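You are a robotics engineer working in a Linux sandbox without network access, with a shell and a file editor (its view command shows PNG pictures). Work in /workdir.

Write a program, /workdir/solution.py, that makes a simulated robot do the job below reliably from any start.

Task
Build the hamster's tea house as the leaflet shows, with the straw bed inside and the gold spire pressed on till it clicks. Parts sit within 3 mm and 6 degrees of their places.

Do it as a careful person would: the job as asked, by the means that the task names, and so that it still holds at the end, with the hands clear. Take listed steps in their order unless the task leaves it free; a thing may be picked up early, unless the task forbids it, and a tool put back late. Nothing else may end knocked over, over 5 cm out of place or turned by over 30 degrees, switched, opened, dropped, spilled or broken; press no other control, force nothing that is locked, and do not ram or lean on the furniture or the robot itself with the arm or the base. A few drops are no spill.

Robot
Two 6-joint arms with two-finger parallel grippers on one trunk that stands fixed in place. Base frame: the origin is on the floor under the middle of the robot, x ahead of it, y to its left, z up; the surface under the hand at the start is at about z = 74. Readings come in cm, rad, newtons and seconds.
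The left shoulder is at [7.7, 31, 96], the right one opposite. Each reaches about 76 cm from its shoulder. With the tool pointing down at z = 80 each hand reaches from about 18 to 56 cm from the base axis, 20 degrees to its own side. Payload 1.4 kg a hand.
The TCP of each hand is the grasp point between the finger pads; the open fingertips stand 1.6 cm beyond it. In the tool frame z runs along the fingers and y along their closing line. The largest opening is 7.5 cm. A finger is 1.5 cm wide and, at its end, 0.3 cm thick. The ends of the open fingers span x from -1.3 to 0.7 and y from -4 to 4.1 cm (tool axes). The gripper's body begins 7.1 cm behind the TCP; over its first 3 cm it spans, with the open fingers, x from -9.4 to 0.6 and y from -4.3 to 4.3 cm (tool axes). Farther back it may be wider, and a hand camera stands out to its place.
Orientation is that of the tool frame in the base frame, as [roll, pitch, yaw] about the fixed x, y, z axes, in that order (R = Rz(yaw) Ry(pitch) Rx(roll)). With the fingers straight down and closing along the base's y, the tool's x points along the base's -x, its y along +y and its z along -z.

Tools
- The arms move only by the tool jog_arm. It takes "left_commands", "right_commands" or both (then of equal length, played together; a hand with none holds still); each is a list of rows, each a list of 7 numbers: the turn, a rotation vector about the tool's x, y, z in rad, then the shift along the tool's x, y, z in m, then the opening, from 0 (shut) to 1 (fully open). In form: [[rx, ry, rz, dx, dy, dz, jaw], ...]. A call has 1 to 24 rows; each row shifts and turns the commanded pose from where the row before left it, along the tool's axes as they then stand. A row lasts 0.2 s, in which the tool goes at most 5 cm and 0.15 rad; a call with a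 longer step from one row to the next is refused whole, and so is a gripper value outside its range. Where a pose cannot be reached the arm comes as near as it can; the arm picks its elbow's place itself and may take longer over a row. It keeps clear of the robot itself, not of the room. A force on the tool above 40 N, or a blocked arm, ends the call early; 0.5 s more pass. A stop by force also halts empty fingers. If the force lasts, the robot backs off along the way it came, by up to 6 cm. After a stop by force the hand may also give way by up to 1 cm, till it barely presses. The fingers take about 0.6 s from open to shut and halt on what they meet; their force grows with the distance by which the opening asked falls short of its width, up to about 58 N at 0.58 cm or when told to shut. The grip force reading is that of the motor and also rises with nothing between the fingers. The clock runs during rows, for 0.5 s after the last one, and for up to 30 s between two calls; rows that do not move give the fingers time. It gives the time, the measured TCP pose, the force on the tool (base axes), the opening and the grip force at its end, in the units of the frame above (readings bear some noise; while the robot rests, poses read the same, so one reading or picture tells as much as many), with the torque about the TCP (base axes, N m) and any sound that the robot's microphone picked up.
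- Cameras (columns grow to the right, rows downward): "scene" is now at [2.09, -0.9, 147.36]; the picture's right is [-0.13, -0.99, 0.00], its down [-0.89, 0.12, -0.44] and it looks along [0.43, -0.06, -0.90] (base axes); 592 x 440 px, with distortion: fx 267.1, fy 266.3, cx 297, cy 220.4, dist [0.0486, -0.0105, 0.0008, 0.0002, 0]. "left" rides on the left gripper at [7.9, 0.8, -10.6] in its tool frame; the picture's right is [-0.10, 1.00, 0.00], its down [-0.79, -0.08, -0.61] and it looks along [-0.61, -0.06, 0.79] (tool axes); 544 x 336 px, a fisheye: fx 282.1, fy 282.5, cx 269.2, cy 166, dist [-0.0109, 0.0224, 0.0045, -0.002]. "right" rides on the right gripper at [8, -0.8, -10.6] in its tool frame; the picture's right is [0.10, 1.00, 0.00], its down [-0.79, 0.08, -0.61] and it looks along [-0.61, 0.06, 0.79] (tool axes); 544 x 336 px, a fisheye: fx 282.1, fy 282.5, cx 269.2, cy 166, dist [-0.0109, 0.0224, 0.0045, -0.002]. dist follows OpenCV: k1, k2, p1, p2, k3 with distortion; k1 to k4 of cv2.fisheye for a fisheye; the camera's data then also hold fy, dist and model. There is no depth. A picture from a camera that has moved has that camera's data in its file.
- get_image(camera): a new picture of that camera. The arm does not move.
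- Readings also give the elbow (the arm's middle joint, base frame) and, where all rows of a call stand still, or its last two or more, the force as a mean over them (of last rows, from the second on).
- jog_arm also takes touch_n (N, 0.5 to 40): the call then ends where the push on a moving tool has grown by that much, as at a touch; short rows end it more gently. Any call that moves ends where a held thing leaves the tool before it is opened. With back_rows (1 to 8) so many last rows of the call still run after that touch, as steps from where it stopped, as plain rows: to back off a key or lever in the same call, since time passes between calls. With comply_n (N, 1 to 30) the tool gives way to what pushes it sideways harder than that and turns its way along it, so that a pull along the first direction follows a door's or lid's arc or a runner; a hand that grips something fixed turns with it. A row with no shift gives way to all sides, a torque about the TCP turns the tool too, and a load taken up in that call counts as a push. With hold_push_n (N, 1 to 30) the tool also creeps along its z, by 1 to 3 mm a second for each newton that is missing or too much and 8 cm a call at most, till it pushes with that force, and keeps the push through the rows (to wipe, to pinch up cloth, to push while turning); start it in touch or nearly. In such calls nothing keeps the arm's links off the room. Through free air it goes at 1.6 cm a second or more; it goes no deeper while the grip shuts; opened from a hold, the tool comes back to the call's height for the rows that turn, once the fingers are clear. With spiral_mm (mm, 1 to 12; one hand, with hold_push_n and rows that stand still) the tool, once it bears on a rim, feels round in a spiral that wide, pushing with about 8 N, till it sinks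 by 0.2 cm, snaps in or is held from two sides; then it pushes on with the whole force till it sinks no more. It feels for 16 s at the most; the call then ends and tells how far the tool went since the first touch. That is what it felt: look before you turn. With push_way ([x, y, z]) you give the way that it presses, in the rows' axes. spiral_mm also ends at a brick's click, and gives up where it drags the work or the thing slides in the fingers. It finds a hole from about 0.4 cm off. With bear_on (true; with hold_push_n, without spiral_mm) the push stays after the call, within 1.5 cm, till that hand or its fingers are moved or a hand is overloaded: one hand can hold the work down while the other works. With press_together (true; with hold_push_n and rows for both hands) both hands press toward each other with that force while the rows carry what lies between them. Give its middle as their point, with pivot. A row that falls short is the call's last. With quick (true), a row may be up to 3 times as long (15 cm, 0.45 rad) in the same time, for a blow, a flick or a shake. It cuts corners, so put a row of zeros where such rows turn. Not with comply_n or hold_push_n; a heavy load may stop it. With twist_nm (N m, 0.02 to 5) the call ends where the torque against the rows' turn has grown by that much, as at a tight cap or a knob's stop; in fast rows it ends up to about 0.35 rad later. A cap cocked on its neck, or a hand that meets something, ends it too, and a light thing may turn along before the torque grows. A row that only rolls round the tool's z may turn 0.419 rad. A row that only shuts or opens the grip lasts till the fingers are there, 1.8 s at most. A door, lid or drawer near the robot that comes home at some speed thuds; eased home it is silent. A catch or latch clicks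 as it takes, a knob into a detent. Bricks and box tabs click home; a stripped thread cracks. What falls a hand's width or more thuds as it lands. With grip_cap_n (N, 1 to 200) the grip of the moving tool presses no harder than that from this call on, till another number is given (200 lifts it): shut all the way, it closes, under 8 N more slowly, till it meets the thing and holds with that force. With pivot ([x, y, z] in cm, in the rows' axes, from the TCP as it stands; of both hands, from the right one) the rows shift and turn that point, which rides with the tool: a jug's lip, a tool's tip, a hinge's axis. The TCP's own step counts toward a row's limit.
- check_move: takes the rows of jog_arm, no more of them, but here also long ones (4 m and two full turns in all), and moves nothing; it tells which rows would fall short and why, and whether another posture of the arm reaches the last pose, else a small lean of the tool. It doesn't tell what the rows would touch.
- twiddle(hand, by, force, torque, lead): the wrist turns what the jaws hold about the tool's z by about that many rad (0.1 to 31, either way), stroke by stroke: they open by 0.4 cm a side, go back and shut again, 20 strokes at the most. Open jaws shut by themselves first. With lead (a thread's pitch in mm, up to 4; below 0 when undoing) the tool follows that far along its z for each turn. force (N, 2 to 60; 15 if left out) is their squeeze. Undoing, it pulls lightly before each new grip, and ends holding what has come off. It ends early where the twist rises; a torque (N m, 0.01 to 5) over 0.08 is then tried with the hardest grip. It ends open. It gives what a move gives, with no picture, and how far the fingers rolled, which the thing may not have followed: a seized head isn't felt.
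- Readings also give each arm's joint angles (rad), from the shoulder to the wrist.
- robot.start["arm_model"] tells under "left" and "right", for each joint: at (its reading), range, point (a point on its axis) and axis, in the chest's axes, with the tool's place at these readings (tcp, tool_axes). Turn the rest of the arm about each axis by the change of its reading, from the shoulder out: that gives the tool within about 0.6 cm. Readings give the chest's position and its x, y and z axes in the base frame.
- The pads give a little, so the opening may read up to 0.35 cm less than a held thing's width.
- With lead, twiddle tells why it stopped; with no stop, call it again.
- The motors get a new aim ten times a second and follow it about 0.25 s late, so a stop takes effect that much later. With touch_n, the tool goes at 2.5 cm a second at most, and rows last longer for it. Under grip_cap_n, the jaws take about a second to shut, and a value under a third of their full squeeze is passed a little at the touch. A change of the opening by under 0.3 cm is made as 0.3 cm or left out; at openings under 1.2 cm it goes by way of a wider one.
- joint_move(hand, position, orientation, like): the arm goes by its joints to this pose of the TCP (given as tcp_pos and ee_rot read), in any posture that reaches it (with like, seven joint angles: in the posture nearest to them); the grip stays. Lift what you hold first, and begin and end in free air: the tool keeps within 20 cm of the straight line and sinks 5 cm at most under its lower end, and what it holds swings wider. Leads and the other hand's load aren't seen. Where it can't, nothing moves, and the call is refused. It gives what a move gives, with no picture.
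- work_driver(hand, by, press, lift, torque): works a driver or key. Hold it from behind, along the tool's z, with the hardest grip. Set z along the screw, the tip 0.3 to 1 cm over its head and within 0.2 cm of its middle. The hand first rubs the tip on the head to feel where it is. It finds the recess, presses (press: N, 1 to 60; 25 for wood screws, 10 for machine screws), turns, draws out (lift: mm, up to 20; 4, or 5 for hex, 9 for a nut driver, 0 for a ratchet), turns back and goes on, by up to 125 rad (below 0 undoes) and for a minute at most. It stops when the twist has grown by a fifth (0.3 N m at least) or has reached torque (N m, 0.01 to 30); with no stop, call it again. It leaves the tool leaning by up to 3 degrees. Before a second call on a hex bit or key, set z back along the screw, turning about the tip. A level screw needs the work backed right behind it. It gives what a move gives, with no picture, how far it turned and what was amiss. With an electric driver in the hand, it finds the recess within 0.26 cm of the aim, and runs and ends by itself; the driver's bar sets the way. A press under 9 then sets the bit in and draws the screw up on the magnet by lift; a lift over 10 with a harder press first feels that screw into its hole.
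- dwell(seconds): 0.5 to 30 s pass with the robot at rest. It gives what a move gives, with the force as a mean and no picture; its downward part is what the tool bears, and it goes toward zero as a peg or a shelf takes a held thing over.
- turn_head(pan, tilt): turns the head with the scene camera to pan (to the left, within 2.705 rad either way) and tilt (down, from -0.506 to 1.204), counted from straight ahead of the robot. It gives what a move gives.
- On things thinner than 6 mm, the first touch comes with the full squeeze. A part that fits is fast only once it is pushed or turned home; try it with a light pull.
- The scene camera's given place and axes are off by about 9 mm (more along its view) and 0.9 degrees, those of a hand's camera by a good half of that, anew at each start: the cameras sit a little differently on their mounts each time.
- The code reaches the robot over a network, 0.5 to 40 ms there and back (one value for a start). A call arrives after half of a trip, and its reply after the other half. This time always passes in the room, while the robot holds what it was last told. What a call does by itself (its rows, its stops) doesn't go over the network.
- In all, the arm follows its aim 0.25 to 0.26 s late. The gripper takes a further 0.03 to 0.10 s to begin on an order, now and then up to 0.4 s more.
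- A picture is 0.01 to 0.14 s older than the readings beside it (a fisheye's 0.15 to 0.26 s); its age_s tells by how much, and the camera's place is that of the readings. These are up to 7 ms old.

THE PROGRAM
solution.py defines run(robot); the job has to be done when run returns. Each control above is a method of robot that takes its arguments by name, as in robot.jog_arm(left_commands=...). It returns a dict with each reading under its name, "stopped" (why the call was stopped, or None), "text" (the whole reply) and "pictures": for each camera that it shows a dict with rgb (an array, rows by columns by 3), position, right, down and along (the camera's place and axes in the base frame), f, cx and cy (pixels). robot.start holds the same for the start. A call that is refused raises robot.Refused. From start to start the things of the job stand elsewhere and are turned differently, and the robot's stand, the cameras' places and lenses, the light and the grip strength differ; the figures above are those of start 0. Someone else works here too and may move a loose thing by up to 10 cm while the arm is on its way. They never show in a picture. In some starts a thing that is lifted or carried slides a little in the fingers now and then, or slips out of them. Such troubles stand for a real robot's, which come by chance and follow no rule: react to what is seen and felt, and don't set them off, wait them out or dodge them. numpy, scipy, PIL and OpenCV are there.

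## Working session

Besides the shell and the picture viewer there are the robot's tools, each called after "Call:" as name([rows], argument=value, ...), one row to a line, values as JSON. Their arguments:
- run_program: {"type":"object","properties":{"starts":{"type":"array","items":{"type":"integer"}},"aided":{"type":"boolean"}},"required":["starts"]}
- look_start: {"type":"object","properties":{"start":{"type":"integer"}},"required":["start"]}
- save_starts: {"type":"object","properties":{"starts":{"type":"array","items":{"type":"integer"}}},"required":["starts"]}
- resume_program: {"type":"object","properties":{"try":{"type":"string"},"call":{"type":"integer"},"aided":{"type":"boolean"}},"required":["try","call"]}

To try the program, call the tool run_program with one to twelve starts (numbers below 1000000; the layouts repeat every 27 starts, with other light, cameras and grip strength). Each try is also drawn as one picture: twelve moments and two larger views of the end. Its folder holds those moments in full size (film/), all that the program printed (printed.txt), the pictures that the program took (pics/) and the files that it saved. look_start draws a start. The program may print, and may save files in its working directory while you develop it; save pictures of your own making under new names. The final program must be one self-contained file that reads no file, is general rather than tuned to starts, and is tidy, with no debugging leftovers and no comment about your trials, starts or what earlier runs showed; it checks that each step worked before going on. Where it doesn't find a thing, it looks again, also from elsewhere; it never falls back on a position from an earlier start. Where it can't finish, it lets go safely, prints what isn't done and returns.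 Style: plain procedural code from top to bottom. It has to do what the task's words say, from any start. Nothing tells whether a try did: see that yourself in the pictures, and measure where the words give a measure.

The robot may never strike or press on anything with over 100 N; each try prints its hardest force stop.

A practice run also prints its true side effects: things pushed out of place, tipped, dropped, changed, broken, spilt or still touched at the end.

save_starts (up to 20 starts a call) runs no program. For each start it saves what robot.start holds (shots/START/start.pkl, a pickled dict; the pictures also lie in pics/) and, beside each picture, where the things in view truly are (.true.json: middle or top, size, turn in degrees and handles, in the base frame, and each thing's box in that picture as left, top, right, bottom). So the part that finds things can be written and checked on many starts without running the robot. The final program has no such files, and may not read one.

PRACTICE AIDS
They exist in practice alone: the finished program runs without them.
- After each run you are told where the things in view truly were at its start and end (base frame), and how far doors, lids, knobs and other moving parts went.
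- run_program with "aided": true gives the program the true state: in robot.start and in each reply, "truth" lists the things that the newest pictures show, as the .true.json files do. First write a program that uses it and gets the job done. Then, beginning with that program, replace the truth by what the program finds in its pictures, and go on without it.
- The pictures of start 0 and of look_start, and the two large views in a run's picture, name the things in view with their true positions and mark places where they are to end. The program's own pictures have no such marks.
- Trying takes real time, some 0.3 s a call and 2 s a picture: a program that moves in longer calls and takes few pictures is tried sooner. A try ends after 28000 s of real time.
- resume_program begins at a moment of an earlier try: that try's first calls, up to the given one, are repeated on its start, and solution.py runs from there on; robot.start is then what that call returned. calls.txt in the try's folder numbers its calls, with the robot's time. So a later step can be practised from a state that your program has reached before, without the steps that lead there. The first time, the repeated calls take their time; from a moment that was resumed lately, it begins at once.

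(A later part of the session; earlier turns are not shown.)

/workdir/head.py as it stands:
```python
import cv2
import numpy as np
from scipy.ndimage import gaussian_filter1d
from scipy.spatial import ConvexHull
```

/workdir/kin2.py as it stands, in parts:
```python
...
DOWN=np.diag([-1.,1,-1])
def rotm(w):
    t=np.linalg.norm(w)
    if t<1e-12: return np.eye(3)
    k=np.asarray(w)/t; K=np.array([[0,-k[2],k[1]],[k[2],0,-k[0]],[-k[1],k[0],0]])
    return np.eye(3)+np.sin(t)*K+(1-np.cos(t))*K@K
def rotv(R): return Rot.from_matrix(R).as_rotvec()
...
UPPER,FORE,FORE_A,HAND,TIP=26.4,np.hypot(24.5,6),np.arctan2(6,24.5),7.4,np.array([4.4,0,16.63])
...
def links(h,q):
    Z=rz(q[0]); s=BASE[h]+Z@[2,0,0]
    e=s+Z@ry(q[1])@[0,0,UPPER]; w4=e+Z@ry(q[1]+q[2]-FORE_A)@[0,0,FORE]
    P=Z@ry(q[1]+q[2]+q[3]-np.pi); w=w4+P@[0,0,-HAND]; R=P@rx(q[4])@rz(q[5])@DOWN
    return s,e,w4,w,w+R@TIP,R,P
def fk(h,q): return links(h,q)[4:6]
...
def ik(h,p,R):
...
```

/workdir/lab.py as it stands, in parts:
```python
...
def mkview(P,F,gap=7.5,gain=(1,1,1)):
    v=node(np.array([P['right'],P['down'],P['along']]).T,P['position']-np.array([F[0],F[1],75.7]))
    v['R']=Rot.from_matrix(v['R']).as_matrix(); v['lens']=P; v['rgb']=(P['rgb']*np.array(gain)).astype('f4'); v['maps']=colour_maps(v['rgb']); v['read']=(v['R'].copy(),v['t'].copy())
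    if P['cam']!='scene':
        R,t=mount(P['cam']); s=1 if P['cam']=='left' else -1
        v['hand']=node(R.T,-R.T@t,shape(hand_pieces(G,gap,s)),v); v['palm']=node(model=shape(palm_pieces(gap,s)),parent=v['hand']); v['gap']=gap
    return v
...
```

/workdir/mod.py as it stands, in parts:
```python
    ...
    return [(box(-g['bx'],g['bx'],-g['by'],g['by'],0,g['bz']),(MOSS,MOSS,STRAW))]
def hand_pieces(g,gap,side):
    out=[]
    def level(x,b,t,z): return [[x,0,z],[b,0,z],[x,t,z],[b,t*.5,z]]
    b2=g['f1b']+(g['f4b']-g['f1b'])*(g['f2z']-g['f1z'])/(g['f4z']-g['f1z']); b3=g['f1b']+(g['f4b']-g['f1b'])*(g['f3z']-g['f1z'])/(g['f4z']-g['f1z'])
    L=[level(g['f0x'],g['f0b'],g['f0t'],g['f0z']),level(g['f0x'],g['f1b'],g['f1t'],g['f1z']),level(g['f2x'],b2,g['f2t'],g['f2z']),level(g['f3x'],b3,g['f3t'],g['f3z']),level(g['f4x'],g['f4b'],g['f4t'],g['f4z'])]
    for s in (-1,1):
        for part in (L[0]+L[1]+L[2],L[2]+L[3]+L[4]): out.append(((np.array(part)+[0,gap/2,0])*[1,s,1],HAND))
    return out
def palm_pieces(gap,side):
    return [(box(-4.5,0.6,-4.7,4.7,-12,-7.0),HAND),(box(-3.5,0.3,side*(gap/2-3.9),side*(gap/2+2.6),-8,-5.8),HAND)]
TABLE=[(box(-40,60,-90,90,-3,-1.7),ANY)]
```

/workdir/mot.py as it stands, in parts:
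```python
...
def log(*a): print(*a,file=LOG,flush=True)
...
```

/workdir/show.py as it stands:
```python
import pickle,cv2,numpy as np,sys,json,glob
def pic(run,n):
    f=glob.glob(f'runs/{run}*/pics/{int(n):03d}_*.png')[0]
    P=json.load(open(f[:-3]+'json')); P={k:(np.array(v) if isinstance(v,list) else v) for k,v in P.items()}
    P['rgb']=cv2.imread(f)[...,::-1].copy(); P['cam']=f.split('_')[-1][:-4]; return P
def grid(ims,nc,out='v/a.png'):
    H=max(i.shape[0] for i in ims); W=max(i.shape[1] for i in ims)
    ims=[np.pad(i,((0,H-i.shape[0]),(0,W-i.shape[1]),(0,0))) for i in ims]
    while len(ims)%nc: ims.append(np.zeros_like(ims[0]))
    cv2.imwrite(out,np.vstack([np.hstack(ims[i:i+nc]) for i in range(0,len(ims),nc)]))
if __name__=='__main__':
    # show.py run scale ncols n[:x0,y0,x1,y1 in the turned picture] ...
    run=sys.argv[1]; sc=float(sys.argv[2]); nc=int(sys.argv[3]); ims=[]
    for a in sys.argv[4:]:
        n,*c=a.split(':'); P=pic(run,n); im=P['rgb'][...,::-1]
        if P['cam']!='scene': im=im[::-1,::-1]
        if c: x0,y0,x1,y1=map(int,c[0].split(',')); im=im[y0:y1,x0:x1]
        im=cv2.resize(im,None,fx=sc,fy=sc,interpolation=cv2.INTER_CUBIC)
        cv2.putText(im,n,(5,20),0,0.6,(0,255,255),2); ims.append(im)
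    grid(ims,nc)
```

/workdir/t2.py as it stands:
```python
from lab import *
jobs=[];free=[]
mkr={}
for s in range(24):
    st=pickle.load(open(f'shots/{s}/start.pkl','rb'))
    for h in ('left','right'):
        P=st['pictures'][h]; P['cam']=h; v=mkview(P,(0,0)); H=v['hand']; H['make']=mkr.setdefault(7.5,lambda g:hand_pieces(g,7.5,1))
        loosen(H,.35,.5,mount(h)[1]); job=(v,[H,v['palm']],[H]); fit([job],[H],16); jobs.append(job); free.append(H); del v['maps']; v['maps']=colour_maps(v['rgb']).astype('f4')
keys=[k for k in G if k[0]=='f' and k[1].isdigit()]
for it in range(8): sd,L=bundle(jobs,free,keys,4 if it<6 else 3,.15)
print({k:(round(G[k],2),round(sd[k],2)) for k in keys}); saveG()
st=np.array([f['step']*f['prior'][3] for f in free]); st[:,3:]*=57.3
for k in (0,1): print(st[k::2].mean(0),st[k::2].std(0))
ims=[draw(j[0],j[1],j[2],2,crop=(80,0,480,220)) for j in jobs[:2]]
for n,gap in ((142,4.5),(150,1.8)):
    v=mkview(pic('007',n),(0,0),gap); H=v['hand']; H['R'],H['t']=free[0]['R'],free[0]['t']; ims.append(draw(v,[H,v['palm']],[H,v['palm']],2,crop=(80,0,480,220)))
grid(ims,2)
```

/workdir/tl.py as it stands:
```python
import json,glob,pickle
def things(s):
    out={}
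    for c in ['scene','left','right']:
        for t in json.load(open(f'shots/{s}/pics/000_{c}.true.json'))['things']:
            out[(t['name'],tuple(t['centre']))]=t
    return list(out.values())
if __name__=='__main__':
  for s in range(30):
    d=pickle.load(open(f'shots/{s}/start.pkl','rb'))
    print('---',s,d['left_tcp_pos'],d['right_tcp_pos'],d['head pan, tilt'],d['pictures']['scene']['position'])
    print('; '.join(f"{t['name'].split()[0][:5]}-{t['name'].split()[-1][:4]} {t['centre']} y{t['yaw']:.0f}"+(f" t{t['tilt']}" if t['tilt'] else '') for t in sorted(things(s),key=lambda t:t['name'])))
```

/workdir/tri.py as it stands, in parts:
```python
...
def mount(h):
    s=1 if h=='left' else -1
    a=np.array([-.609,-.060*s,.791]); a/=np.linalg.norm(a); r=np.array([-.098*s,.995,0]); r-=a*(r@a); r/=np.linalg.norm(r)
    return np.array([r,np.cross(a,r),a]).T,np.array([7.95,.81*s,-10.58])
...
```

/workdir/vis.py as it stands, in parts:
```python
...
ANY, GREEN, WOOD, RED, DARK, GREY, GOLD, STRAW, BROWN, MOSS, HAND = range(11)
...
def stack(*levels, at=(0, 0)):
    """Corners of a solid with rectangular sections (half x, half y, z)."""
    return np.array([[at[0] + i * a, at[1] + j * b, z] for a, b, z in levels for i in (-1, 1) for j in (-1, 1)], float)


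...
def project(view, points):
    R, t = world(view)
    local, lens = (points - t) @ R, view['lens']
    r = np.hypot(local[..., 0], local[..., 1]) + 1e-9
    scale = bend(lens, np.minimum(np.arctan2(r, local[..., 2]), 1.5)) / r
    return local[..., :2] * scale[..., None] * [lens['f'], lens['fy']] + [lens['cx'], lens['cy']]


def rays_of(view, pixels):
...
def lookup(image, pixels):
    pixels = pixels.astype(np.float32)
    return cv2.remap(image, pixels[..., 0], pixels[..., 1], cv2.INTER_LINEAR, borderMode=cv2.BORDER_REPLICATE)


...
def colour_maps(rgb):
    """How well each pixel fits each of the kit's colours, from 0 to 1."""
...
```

View /workdir/v/a.png

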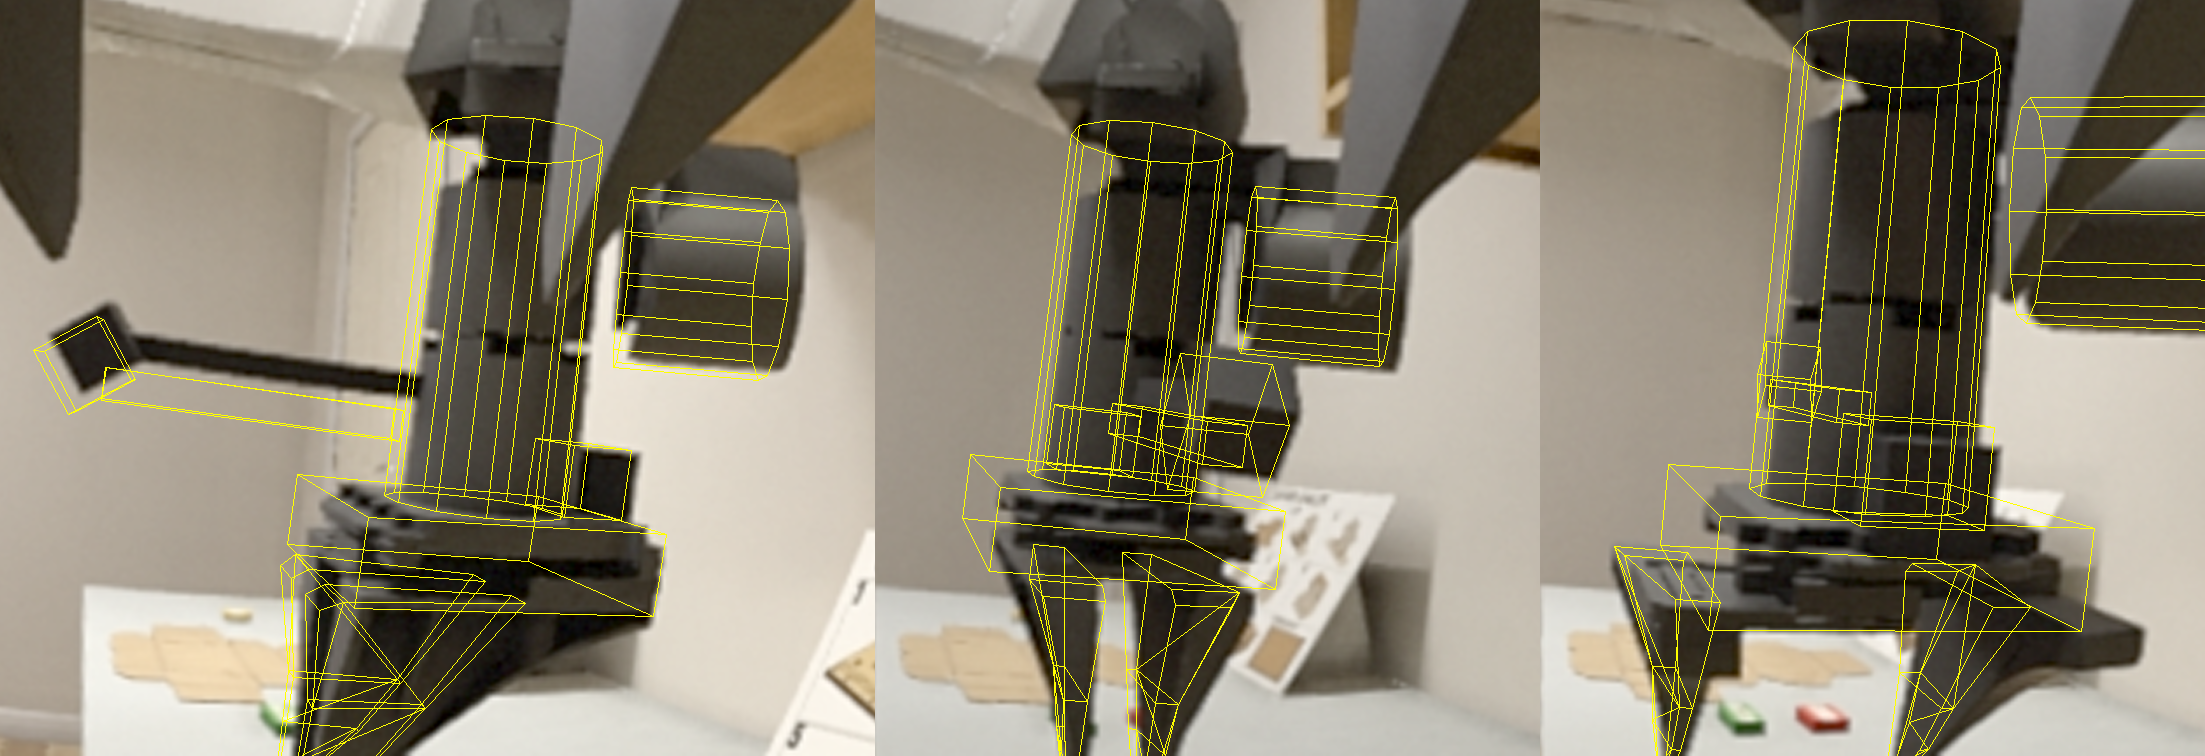

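```bash
cd /workdir && cat > an8.py <<'EOF'
from lab import *
import pickle
from tl import things
def floor_of(s):
    T=things(s)
    for t in T:
        if 'floor' in t['name']: return t['centre'][:2]
    for t in T:
        if 'doorway' in t['name']: return [round(t['centre'][0]+.8,1),round(t['centre'][1]-21.5,1)]
    for t in T:
        if 'paper' in t['name']: return [round(t['centre'][0]-5.2,1),round(t['centre'][1]-30,1)]
    p=[t['centre'] for t in T if 'railing' in t['name']]
    return [round(max(c[0] for c in p)+2.5,1),round(p[0][1]+32.5,1)]
if __name__=='__main__':
  ims=[]
  for s in range(40):
    st=pickle.load(open(f'shots/{s}/start.pkl','rb')); out=''
    for c in ('scene','left','right'):
        rgb=st['pictures'][c]['rgb'].astype('f4'); m=colour_maps(rgb); g=rgb[m[GREEN]>.9]
        if len(g)>300:
            med=np.median(g,0); out+=' | %s G %3d warm %.2f blue %.2f'%(c[0],med[1],np.log((med[0]+8)/(med[1]+8)),np.log((med[2]+8)/(med[1]+8)))
    if s%2==0: print(s,floor_of(s),out)
    if s<27:
        P=st['pictures']['scene']; P['cam']='scene'; v=mkview(P,floor_of(s))
        X,Y=np.meshgrid(np.arange(42,-24,-.3),np.arange(52,-52,-.3),indexing='ij')
        ims.append(lookup(P['rgb'],project(v,np.stack([X,Y,0*X],-1)))[...,::-1].copy()); cv2.putText(ims[-1],str(s),(3,20),0,.7,(0,255,255),2)
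  grid(ims,5)
EOF
python3 an8.py
```

```text
0 [37.3, -4.0]  | s G  86 warm -0.23 blue -0.20 | l G 101 warm -0.23 blue -0.19 | r G  99 warm -0.23 blue -0.20
2 [52.3, 6.0]  | s G  56 warm -0.25 blue -0.25 | l G  63 warm -0.22 blue -0.26 | r G  64 warm -0.23 blue -0.27
4 [42.3, 11.0]  | s G  93 warm -0.22 blue -0.21 | r G 101 warm -0.23 blue -0.19
6 [37.3, -9.0]  | s G 111 warm -0.27 blue -0.15 | l G 125 warm -0.21 blue -0.20 | r G 107 warm -0.22 blue -0.18
8 [42.3, -4.0]  | s G  66 warm -0.23 blue -0.26 | r G  51 warm -0.23 blue -0.27
10 [42.3, 6.0]  | s G  78 warm -0.26 blue -0.16 | l G 102 warm -0.29 blue -0.15 | r G  89 warm -0.26 blue -0.18
12 [42.3, -9.0]  | s G 121 warm -0.23 blue -0.18 | l G 112 warm -0.29 blue -0.16 | r G 118 warm -0.24 blue -0.18
14 [47.3, 11.0]  | s G 104 warm -0.24 blue -0.15 | l G 113 warm -0.24 blue -0.17 | r G 105 warm -0.24 blue -0.17
16 [47.3, 6.0]  | s G 101 warm -0.21 blue -0.17 | l G 137 warm -0.21 blue -0.19 | r G 112 warm -0.22 blue -0.18
18 [42.3, -4.0]  | s G 114 warm -0.25 blue -0.13 | l G 109 warm -0.24 blue -0.15 | r G 112 warm -0.24 blue -0.14
20 [47.3, -9.0]  | s G 116 warm -0.22 blue -0.22 | l G 106 warm -0.21 blue -0.21 | r G 109 warm -0.24 blue -0.19
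22 [42.3, -4.0]  | s G 110 warm -0.24 blue -0.20 | l G  93 warm -0.22 blue -0.26 | r G  50 warm -0.23 blue -0.25
24 [37.3, -9.0]  | s G  54 warm -0.24 blue -0.28 | r G  62 warm -0.22 blue -0.28
26 [52.3, 6.0]  | s G 115 warm -0.22 blue -0.18 | l G  73 warm -0.22 blue -0.19 | r G 123 warm -0.22 blue -0.19
28 [42.3, 1.0]  | s G  53 warm -0.22 blue -0.30 | l G 113 warm -0.22 blue -0.21 | r G  78 warm -0.22 blue -0.22
30 [47.3, 1.0]  | l G 136 warm -0.22 blue -0.18 | r G 102 warm -0.22 blue -0.17
32 [42.3, 6.0]  | s G  52 warm -0.22 blue -0.24 | l G  94 warm -0.22 blue -0.21 | r G  54 warm -0.24 blue -0.24
34 [47.3, 6.0]  | s G 136 warm -0.25 blue -0.13 | l G 127 warm -0.22 blue -0.15 | r G 109 warm -0.23 blue -0.17
36 [47.3, -9.0]  | s G  80 warm -0.24 blue -0.16 | l G 103 warm -0.23 blue -0.20 | r G  83 warm -0.23 blue -0.19
38 [47.3, -4.0]  | s G 106 warm -0.21 blue -0.21 | l G 119 warm -0.22 blue -0.22 | r G  61 warm -0.23 blue -0.26
```

View /workdir/v/a.png

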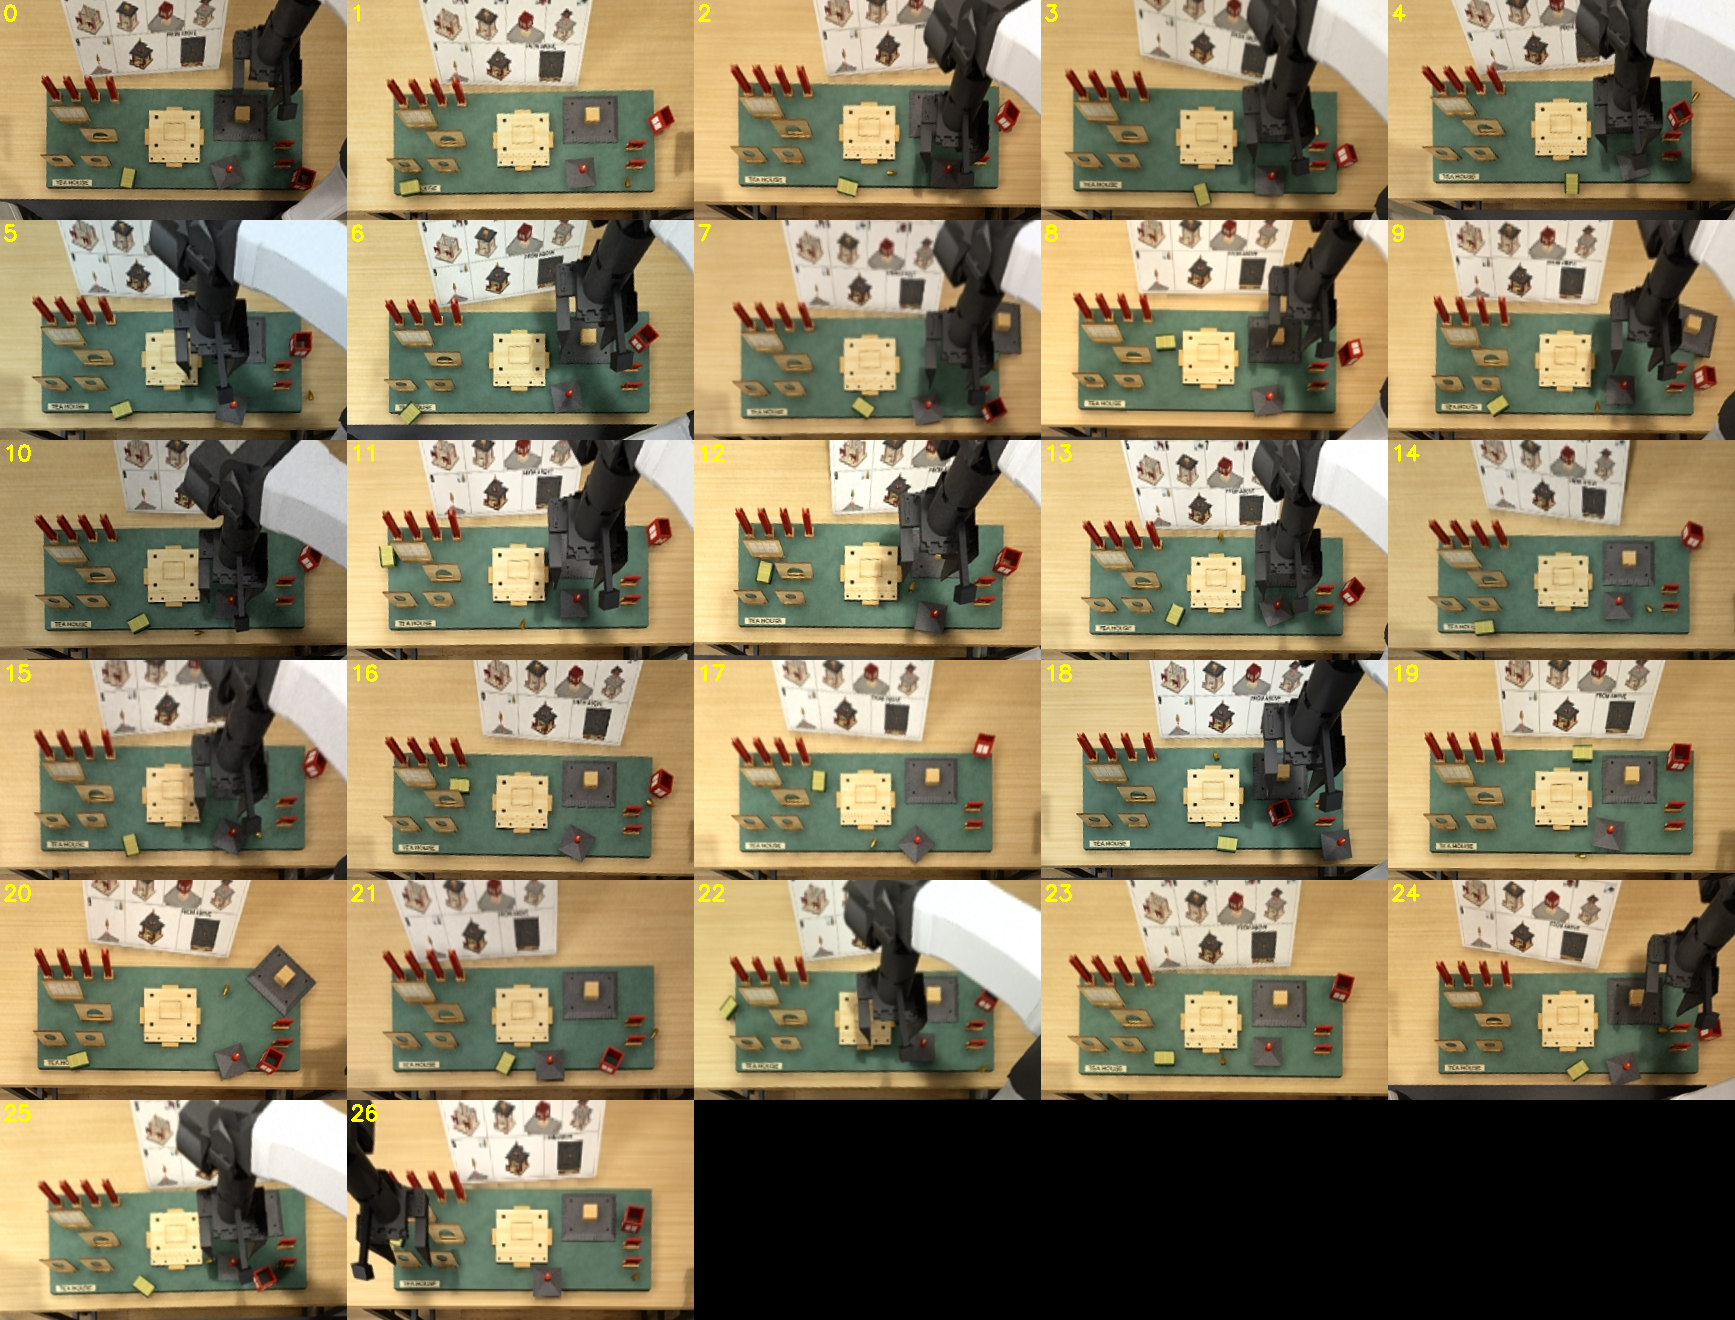

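```bash
cd /workdir && python3 - <<'EOF'
s=open('mod.py').read()
a=s.index('def hand_pieces'); b=s.index('TABLE=')
s=s[:a]+'''def hand_pieces(g,gap,side):
    out=[]
    def level(x,b,t,z): return [[x,0,z],[b,0,z],[x,t,z],[b,t*.5,z]]
    L=[level(g['f0x'],g['f0b'],g['f0t'],g['f0z']),level(g['f0x'],g['f1b'],g['f1t'],-2.0),level(g['f3x'],g['f3b'],g['f3t'],g['f3z']),level(g['f4x'],g['f4b'],g['f4t'],g['f4z'])]
    for s in (-1,1):
        for part in (L[0]+L[1],L[1]+L[2]+L[3]): out.append(((np.array(part)+[0,gap/2,0])*[1,s,1],HAND))
    return out
def palm_pieces(gap,side):
    return [(box(-9,0.6,-4.3,4.3,-8.6,-7.1),HAND),(box(-9,0.6,-2.3-gap/2,2.3+gap/2,-7.1,-5.9),HAND)]
'''+s[b:]
open('mod.py','w').write(s)
s=open('t2.py').read()
s=s.replace("jobs=[];free=[]","jobs=[];free=[]; G.update(f1b=-3.2,f1t=.8,f3b=-5.3,f3z=-5.2,f3t=1.9,f3x=.7,f4b=-6,f4z=-5.8,f4t=2.3,f4x=.6)").replace("k[1].isdigit()]","k[1].isdigit() and k[1]!='2' and k!='f1z']")
s=s.replace("for s in range(24)","for s in range(20)")
open('t2.py','w').write(s)
EOF
time python3 t2.py
```

```text
met 0.863 rms 0.298
met 0.889 rms 0.282
met 0.896 rms 0.285
met 0.901 rms 0.276
met 0.897 rms 0.269
met 0.9 rms 0.263
met 0.897 rms 0.258
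met 0.896 rms 0.256
{'f0x': (np.float64(0.7), np.float64(0.04)), 'f0b': (np.float64(-0.69), np.float64(0.04)), 'f0z': (np.float64(0.96), np.float64(0.01)), 'f0t': (np.float64(0.11), np.float64(0.01)), 'f1b': (np.float64(-2.86), np.float64(0.04)), 'f1t': (np.float64(0.68), np.float64(0.01)), 'f3z': (np.float64(-5.52), np.float64(0.05)), 'f3t': (np.float64(1.95), np.float64(0.03)), 'f3x': (np.float64(0.87), np.float64(0.05)), 'f4z': (np.float64(-6.45), np.float64(0.01)), 'f4t': (np.float64(1.87), np.float64(0.01)), 'f4x': (np.float64(1.24), np.float64(0.04)), 'f4b': (np.float64(-5.37), np.float64(0.08)), 'f3b': (np.float64(-4.85), np.float64(0.15))}
[-0.04  -0.057  0.577  0.186  0.117 -0.12 ] [0.333 0.304 0.365 0.286 0.257 0.32 ]
[0.059 0.034 0.599 0.056 0.098 0.098] [0.433 0.214 0.584 0.311 0.292 0.25 ]
real	0m8.987s
user	0m12.795s
sys	0m0.682s
```

View /workdir/v/a.png

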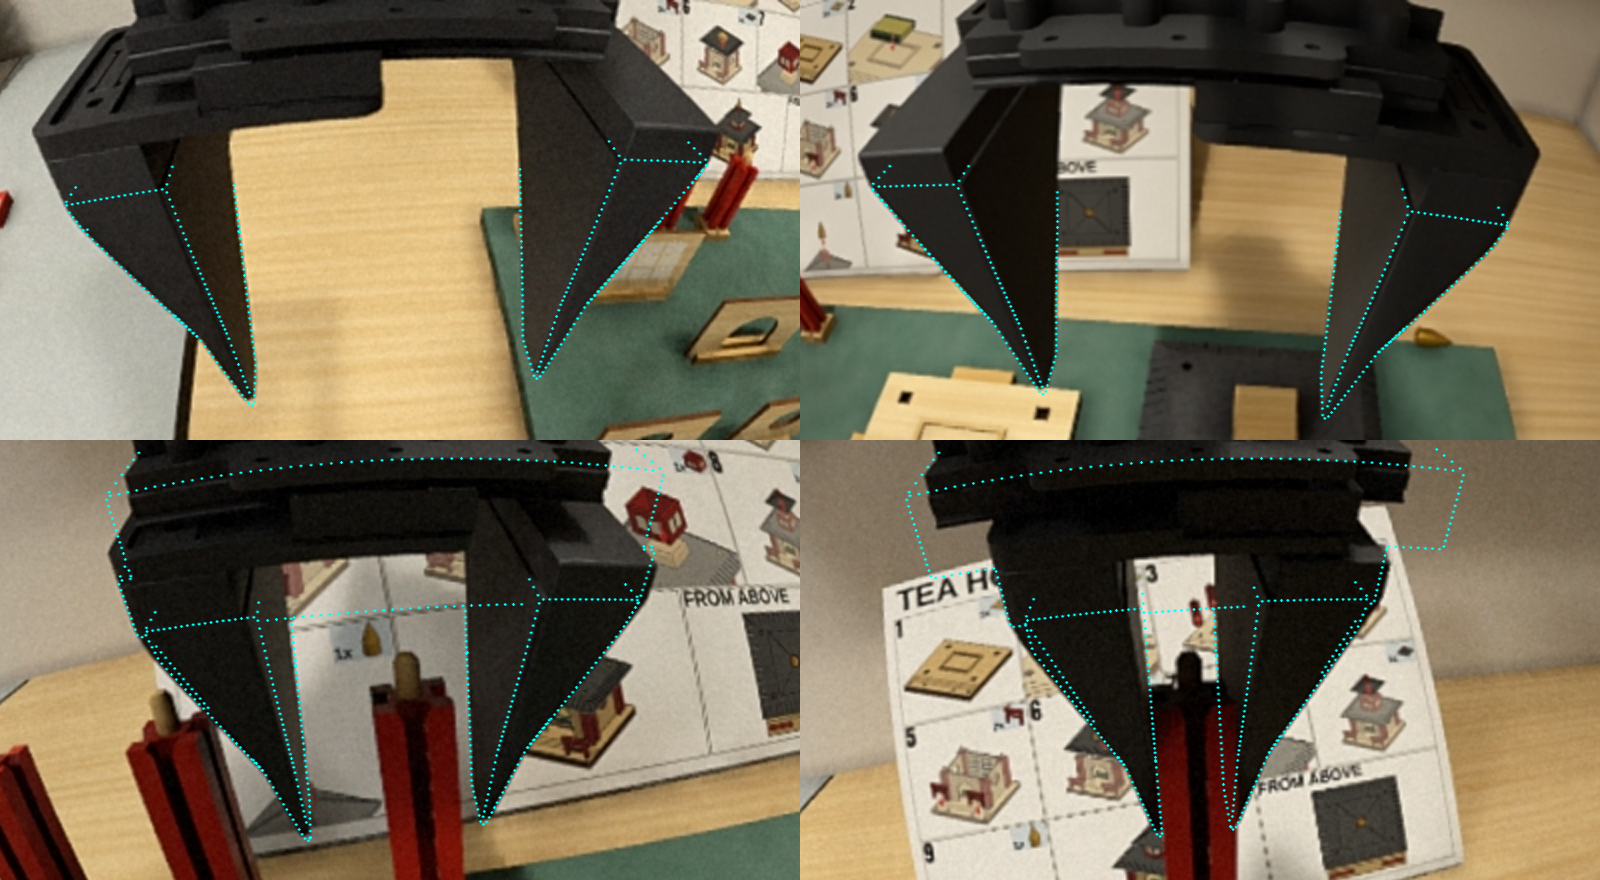

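```bash
cd /workdir && cat > an9.py <<'EOF'
from lab import *
import pickle
from scipy.optimize import least_squares
V=pickle.load(open('V.pkl','rb')); F=np.array([37.3,-4,75.7])
D={'left':[],'right':[]}
for n,(R,t,hR,ht) in V.items():
    if n==132: continue
    P=pic('007',n); h=P['cam']; Rm,tm=mount(h); Rr=Rot.from_matrix(np.array([P['right'],P['down'],P['along']]).T).as_matrix()@Rm.T
    q=ik(h,P['position']-Rr@tm,Rr)[0]; D[h].append((q,R,t+F,hR,ht))
def lever(h,q):
    s,e,w4,w,p,R,P=links(h,q); y=P[:,1]; g=np.array([0,0,-1.]); c=w+R@[0,0,7]
    return np.array([np.cross(.5*(w4-s)+.25*(e-s)+.5*(c-s),g)@y/50,np.cross(.5*(w4-e)+.5*(c-e),g)@y/25,np.cross(c-w4,g)@y/14,np.cross(c-w,g)@P[:,0]/7])
for h in D:
  hR=Rot.from_matrix([d[3] for d in D[h]]).mean().as_matrix(); ht=np.mean([d[4] for d in D[h]],0)
  for name,sd in dict(q=[.04]*6+[.01]*3+[1e-5]*6+[1e-5]*4,qtool=[.04]*6+[.01]*3+[.01]*3+[.3]*3+[1e-5]*4,qsag=[.04]*6+[.01]*3+[1e-5]*6+[.02]*4,qtoolsag=[.04]*6+[.01]*3+[.01]*3+[.3]*3+[.02]*4,all=[.04]*6+[1]*3+[.01]*3+[.3]*3+[.02]*4).items():
    sd=np.array(sd)
    def res(f,data):
        out=[]
        for q,R,t,_,_ in data:
            p,Rt=fk(h,q+f[:6]+np.r_[0,lever(h,q)*f[15:19],0]); p=p+f[6:9]+Rt@f[12:15]; Rt=Rt@rotm(f[9:12])
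            out.append(np.r_[(t+R@ht-p)/.15,rotv(R@hR@Rt.T)/.005])
        return np.concatenate(out)
    x=least_squares(lambda u:np.r_[res(u*sd,D[h]),u],np.zeros(19)).x*sd; r=res(x,D[h]).reshape(-1,6)
    print(h,name,'cm',(r[:,:3].std(0)*.15).round(2),'deg',(r[:,3:].std(0)*.005*57.3).round(2),'\n   ',(x[:6]*1e3).round(0),x[6:9].round(2),(x[9:12]*1e3).round(0),x[12:15].round(2),(x[15:]*1e3).round(0))
EOF
python3 an9.py
```

```text
left q cm [0.2  0.38 0.23] deg [0.28 0.31 0.2 ] 
    [ -7.  51. -55.  63.  53.  27.] [ 0. -0. -0.] [ 0. -0.  0.] [ 0.  0. -0.] [-0. -0.  0.  0.]
left qtool cm [0.19 0.38 0.22] deg [0.3  0.33 0.2 ] 
    [ -8.  49. -53.  61.  53.  26.] [ 0. -0. -0.] [-1.  3. -2.] [0.04 0.08 0.02] [-0. -0.  0.  0.]
left qsag cm [0.19 0.38 0.16] deg [0.3  0.3  0.19] 
    [ -7.  58. -36.  59.  54.  27.] [ 0. -0. -0.] [-0.  0. -0.] [0. 0. 0.] [ -9. -19.  15.  17.]
left qtoolsag cm [0.18 0.38 0.16] deg [0.29 0.3  0.19] 
    [ -8.  57. -40.  65.  54.  26.] [ 0. -0. -0.] [-0. -0. -2.] [0.08 0.05 0.16] [ -9. -20.  18.  17.]
left all cm [0.07 0.07 0.07] deg [0.18 0.15 0.18] 
    [-13. -17.  14.  59.  55.  31.] [ 1.83 -0.52 -0.11] [ 0. -6. -2.] [0.09 0.06 0.03] [14. -1.  9. 14.]
right q cm [0.15 0.17 0.21] deg [0.35 0.41 0.22] 
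    [ -4.  -2.   9.  -2.   4. -10.] [ 0. -0.  0.] [-0. -0.  0.] [ 0. -0. -0.] [0. 0. 0. 0.]
right qtool cm [0.1  0.12 0.09] deg [0.42 0.29 0.21] 
    [ -3.   9.   1.  -3.   1. -10.] [ 0. -0.  0.] [-4. -5.  1.] [ 0.19 -0.01 -0.3 ] [0. 0. 0. 0.]
right qsag cm [0.11 0.14 0.1 ] deg [0.37 0.39 0.22] 
    [ -5. -12.  -8.  -4.   4.  -9.] [0. 0. 0.] [ 0. -0. -0.] [ 0. -0. -0.] [ 7. 22.  6. 10.]
right qtoolsag cm [0.08 0.11 0.07] deg [0.37 0.2  0.21] 
    [-4. -5. -7.  8.  3. -9.] [0. 0. 0.] [ -3. -10.   1.] [ 0.11 -0.01 -0.  ] [ 9.  7. 10. 22.]
right all cm [0.08 0.08 0.07] deg [0.37 0.2  0.21] 
    [ -3.  -6.  -2.  -1.   3. -10.] [ 0.18 -0.01  0.25] [ -2. -10.   1.] [ 0.12 -0.01  0.08] [ 7. 13.  9. 22.]
```

```bash
cd /workdir && python3 - <<'EOF'
import pickle,numpy as np
exec(open('kin2.py').read())
st=pickle.load(open('shots/0/start.pkl','rb')); print(st['arm_model']['left']); print([k for k in st])
for s in range(0,40,5):
    st=pickle.load(open(f'shots/{s}/start.pkl','rb')); o=''
    for h in('left','right'):
        p,R=np.array(st[h+'_tcp_pos']),Rot.from_euler('xyz',st[h+'_ee_rot']).as_matrix(); q=ik(h,p,R)[0]
        o+=str((np.array(st[h+'_elbow'])-links(h,q)[1]).round(2))+str(p)+str(np.degrees(rotv(R@DOWN.T)).round(0))
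    print(s,st['chest position'],o,st['head pan, tilt'],st['pictures']['scene']['position'],st['pictures']['scene']['f'])
print(st['text'][:1500])
EOF
```

```text
{'at': [-0.5407, 0.10838, 0.0, 1.7661, 1.28212, 1.5804, -0.52901], 'range': [[-2.58309, 3.01942], [-1.53589, 2.05949], [0.0, 0.0], [0.03491, 3.05433], [-1.53589, 1.53589], [0.03491, 3.10669], [-2.05949, 2.05949]], 'point': [[6.0, 30.0, -4.09], [7.72, 31.03, 0.0], [7.72, 31.03, 0.0], [10.16, 32.5, 26.25], [31.75, 45.46, 24.64], [35.03, 47.43, 17.18], [31.58, 45.4, 13.71]], 'axis': [[0.0, 0.0, -1.0], [-0.5148, 0.8573, 0.0], [0.0, 0.0, 0.0], [-0.5148, 0.8573, 0.0], [-0.5148, 0.8573, 0.0], [0.8572, 0.5147, -0.0151], [0.0179, -0.0005, 0.9998]], 'slides': [False, False, False, False, False, False, False], 'tcp': [26.95, 45.36, 0.7], 'tool_axes': [[-0.9998, -0.0117, 0.0179], [-0.0117, 0.9999, 0.0007], [-0.0179, 0.0005, -0.9998]]}
['stopped', 'text', 't', 'left_tcp_pos', 'left_ee_rot', 'left_contact_force', 'left_wrist_torque', 'left_finger_gap', 'left_grip_force', 'left_joint angles', 'left_elbow', 'right_tcp_pos', 'right_ee_rot', 'right_contact_force', 'right_wrist_torque', 'right_finger_gap', 'right_grip_force', 'right_joint angles', 'right_elbow', 'chest position', 'chest axes', 'head pan, tilt', 'pictures', 'arm_model']
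0 [0.01, -0.03, 95.99] [ 0.05 -0.01 -0.04][26.96 45.36 96.69][-0.  1.  1.][0.01 0.04 0.03][ 33.95 -20.09  97.15][1. 0. 0.] [-0.133, 1.117] [  2.09  -0.9  147.36] 267.1
5 [-0.01, 0.0, 95.99] [-0.04 -0.06  0.02][22.62 50.52 96.96][-0.  1.  1.][-0.03  0.01 -0.02][ 26.87  -3.9  100.15][ 0. -0.  1.] [0.045, 1.084] [  2.42   0.32 147.59] 217.1
10 [-0.01, 0.01, 96.0] [-0.07 -0.03 -0.02][23.07 50.03 96.95][0. 0. 1.][0.03 0.   0.04][26.33 -7.66 97.14][-1. -1.  1.] [-0.014, 0.955] [ 3.3700e+00 -1.1000e-01  1.4856e+02] 259.3
15 [-0.02, 0.0, 96.01] [-0.05 -0.02  0.05][26.61 45.3  96.94][0. 2. 1.][-0.04  0.02  0.03][ 30.77 -12.36  99.29][1. 0. 1.] [-0.077, 0.923] [  3.57  -0.64 148.81] 215.4
20 [0.02, 0.01, 96.01] [-0.01 -0.02  0.01][28.38 43.5  98.99][0. 1. 1.][-0.01  0.01  0.02][ 23.95 -49.28  96.99][-0.  0. -1.] [-0.019, 0.946] [  3.44  -0.15 148.64] 291.7
25 [0.0, -0.0, 95.99] [-0.03  0.03 -0.03][20.97 51.65 99.56][1. 1. 1.][ 0.05 -0.02 -0.01][26.96 -3.3  97.24][ 0. -0.  1.] [0.216, 1.061] [  2.43   1.54 147.75] 244.5
30 [-0.0, -0.01, 96.01] [ 0.01 -0.03  0.03][25.89 47.02 99.71][1. 1. 1.][-0.03  0.03 -0.01][ 29.74 -14.96  97.18][1. 0. 1.] [0.021, 0.962] [  3.32   0.17 148.5 ] 247.7
35 [-0.01, 0.01, 95.98] [0.03 0.05 0.04][26.71 45.29 97.  ][-0.  1.  1.][-0.06  0.03 -0.03][ 29.25 -16.02  97.14][1. 0. 0.] [-0.192, 1.079] [  2.34  -1.35 147.63] 252.6
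t: 0.0
left_tcp_pos: [26.71, 45.29, 97.0]
left_ee_rot: [-3.14, -0.023, -3.126]
left_contact_force: [0.3, 0.1, 0.0]
left_wrist_torque: [0.02, -0.01, 0.01]
left_finger_gap: 7.49
left_grip_force: 0.0
left_joint angles: [-0.543, 0.105, 0.0, 1.759, 1.299, 1.581, -0.529]
left_elbow: [10.09, 32.5, 122.3]
right_tcp_pos: [29.25, -16.02, 97.14]
right_ee_rot: [3.131, -0.004, -3.135]
right_contact_force: [0.1, 0.0, -0.1]
right_wrist_torque: [0.04, -0.01, -0.02]
right_finger_gap: 7.49
right_grip_force: 0.0
right_joint angles: [0.463, 0.141, 0.0, 1.707, 1.29, 1.56, 0.456]
right_elbow: [11.1, -27.4, 122.1]
chest position: [-0.01, 0.01, 95.98]
chest axes: [[1.0, 0.0004, 0.0], [-0.0004, 1.0, 0.0], [0.0, 0.0, 1.0]]
head pan, tilt: [-0.192, 1.079]
```

```bash
cd /workdir && python3 - <<'EOF'
from show import *
ims=[]
for s in range(27):
    im=cv2.imread(f'shots/{s}/pics/000_scene.png'); im=cv2.resize(im,(330,245),interpolation=cv2.INTER_AREA); cv2.putText(im,str(s),(3,20),0,.7,(0,255,255),2); ims.append(im)
grid(ims,6)
EOF
```

```text
(no output)
```

View /workdir/v/a.png

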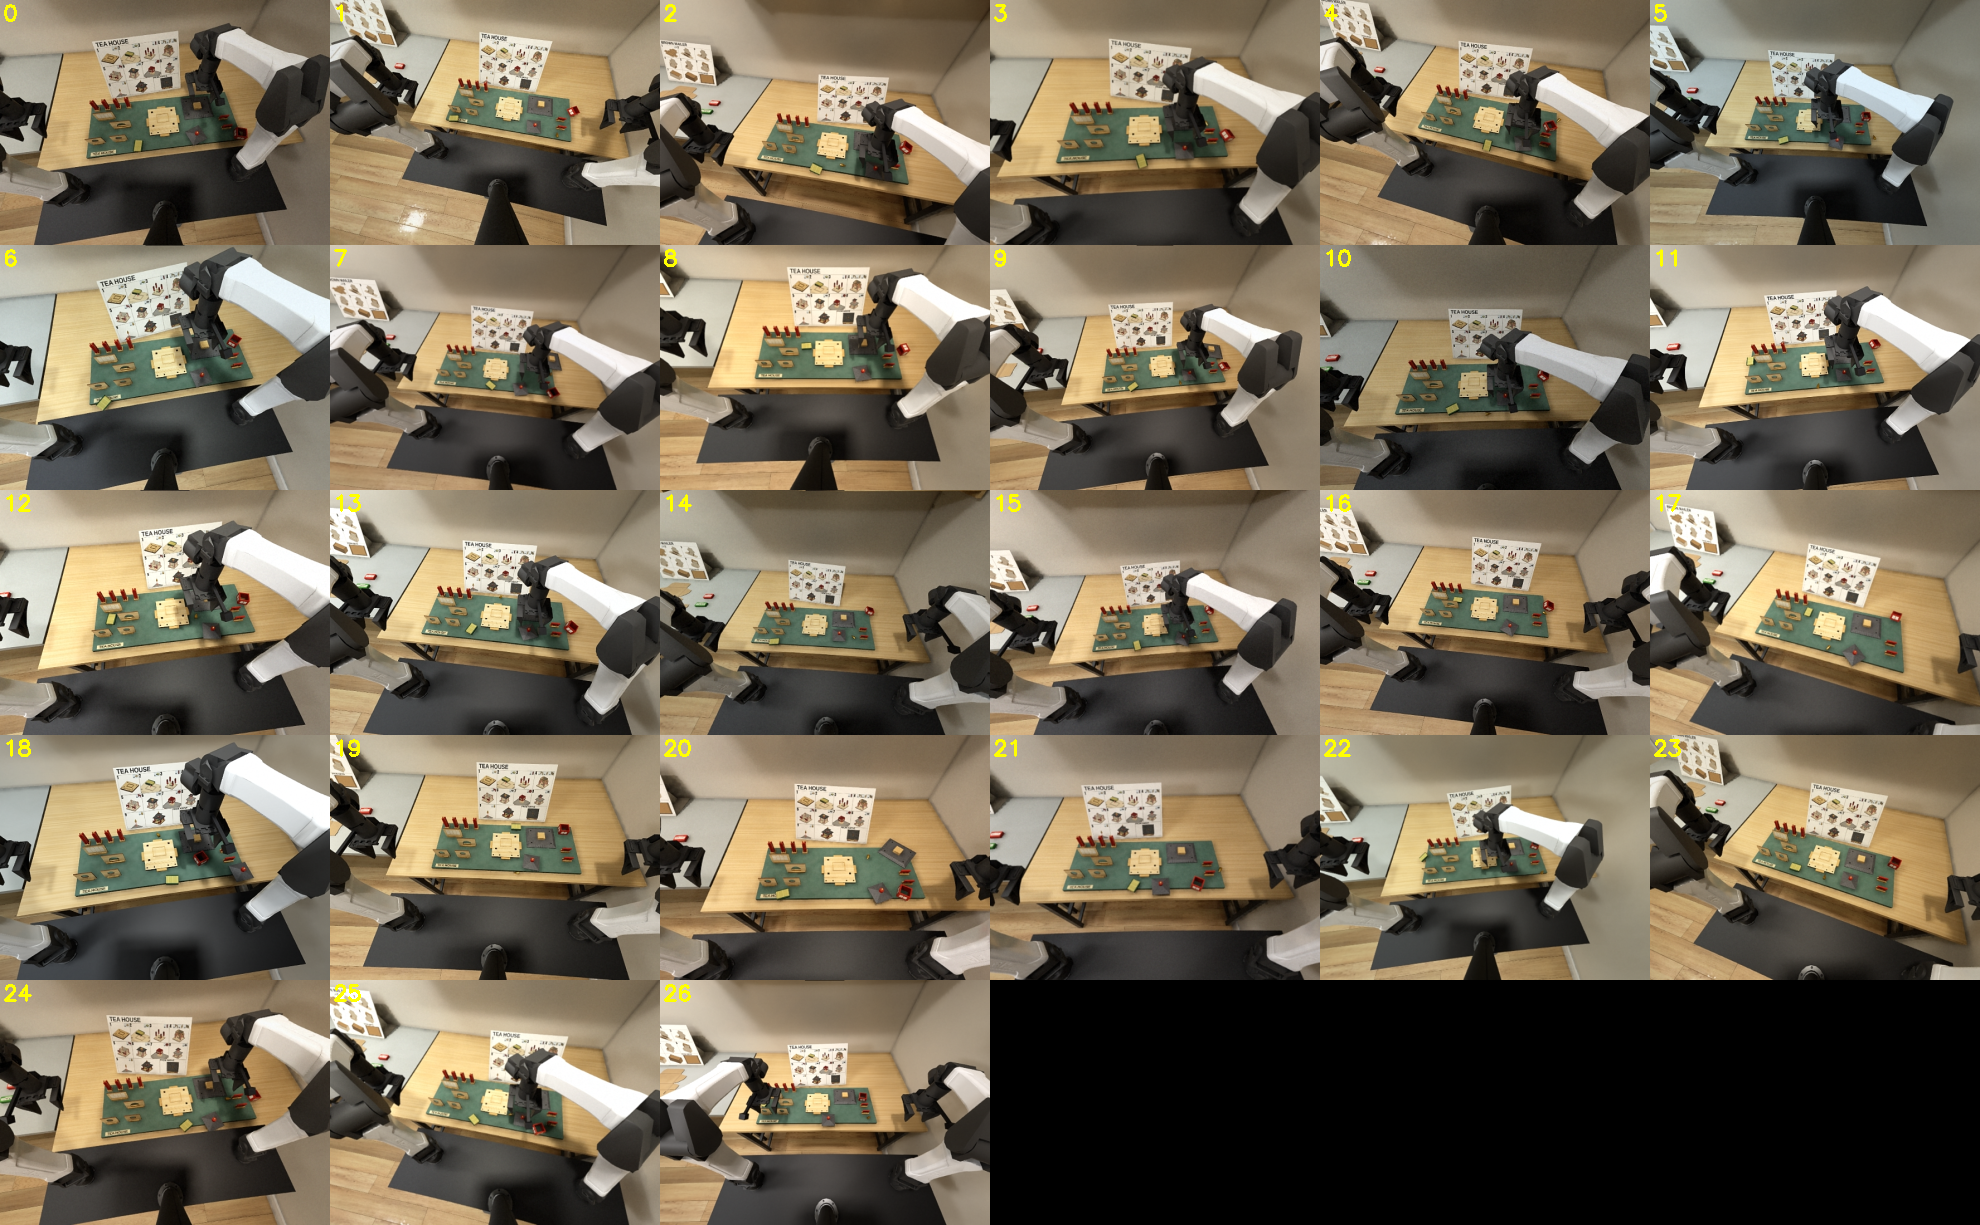

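```bash
cd /workdir && cat > an10.py <<'EOF'
from an8 import *
def bp(v,px,z): d=rays_of(v,np.array(px,float)); return (v['t']+d*(z-v['t'][2])/d[2]).round(1)
st=pickle.load(open('shots/0/start.pkl','rb')); P=st['pictures']['scene']; P['cam']='scene'; v=mkview(P,(0,0)); v['t']=v['t']+[0,0,75.7]
for z in (84,87,90): print(z,[bp(v,p,z) for p in ((85,305),(300,285),(515,375),(143,350),(437,305))])
v=mkview(P,(37.3,-4))
print('table',[bp(v,p,-1.7) for p in ((462,75),(487,200),(115,95),(70,300))])
# leaflet corners
for p in ((190,172),(322,165)): print('leaf foot',bp(v,p,-1.7))
for z in (20,24,28): print(z,[bp(v,p,z) for p in ((165,72),(319,56))])
def tri(A):
    M=np.zeros((3,3));b=np.zeros(3)
    for v,px in A:
        d=rays_of(v,np.array(px,float)); Q=np.eye(3)-np.outer(d,d); M+=Q; b+=Q@v['t']
    return np.linalg.solve(M,b).round(1)
ims=[]
for s in (20,26,2):
    st=pickle.load(open(f'shots/{s}/start.pkl','rb')); P=st['pictures']['scene']; P['cam']='scene'; v=mkview(P,floor_of(s)); im=cv2.resize(P['rgb'][...,::-1],None,fx=1.1,fy=1.1)
    for y in (-60,-65,-70):
        for x in np.arange(-20,50,2.): cv2.circle(im,tuple((project(v,np.array([x,y,-1.7]))*1.1).astype(int).tolist()),1,(255,0,0))
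    for y in np.arange(-60,60,2.): cv2.circle(im,tuple((project(v,np.array([-19,y,-1.7]))*1.1).astype(int).tolist()),1,(255,0,0))
    ims.append(im)
for n in (43,):
    P=pic('009_start0',n); v=mkview(P,(37.3,-4)); im=P['rgb'][...,::-1].copy()
    for x,z,c in ((16,55,(0,0,255)),(12-37.3,88-75.7,(0,255,255))):
        for y in np.arange(-10,90,2.): cv2.circle(im,tuple((project(v,np.array([x,y,z]))).astype(int).tolist()),1,c)
    for p in ((543-463,335-62),(543-370,335-95),(543-460,335-168)): d=rays_of(v,np.array(p,float)); print('cab',v['t'].round(1),d.round(2))
    ims.append(cv2.resize(im[::-1,::-1],None,fx=1.19,fy=1.19))
grid(ims,3)
EOF
python3 an10.py
```

```text
84 [array([18.1, 44.7, 84. ]), array([15.8, -3.4, 84. ]), array([ -7.3, -43.6,  84. ]), array([ 7., 31., 84.]), array([  7.5, -33.4,  84. ])]
87 [array([17.3, 42.5, 87. ]), array([15.2, -3.3, 87. ]), array([ -6.8, -41.6,  87. ]), array([ 6.7, 29.5, 87. ]), array([  7.2, -31.9,  87. ])]
90 [array([16.6, 40.3, 90. ]), array([14.5, -3.2, 90. ]), array([ -6.4, -39.6,  90. ]), array([ 6.5, 28. , 90. ]), array([  6.9, -30.4,  90. ])]
table [array([ 56.1, -76. ,  -1.7]), array([ -0.6, -61.1,  -1.7]), array([62.6, 60.4, -1.7]), array([-14.8,  59.8,  -1.7])]
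leaf foot [22.7 31.2 -1.7]
leaf foot [ 19.9 -12.8  -1.7]
20 [array([41.8, 31. , 20. ]), array([ 43.6, -14.1,  20. ])]
24 [array([35.8, 28.8, 24. ]), array([ 37.5, -12.8,  24. ])]
28 [array([29.9, 26.7, 28. ]), array([ 31.4, -11.4,  28. ])]
cab [ -8.8 -13.   29.1] [0.68 0.45 0.58]
cab [ -8.8 -13.   29.1] [0.46 0.71 0.53]
cab [ -8.8 -13.   29.1] [0.74 0.61 0.28]
```

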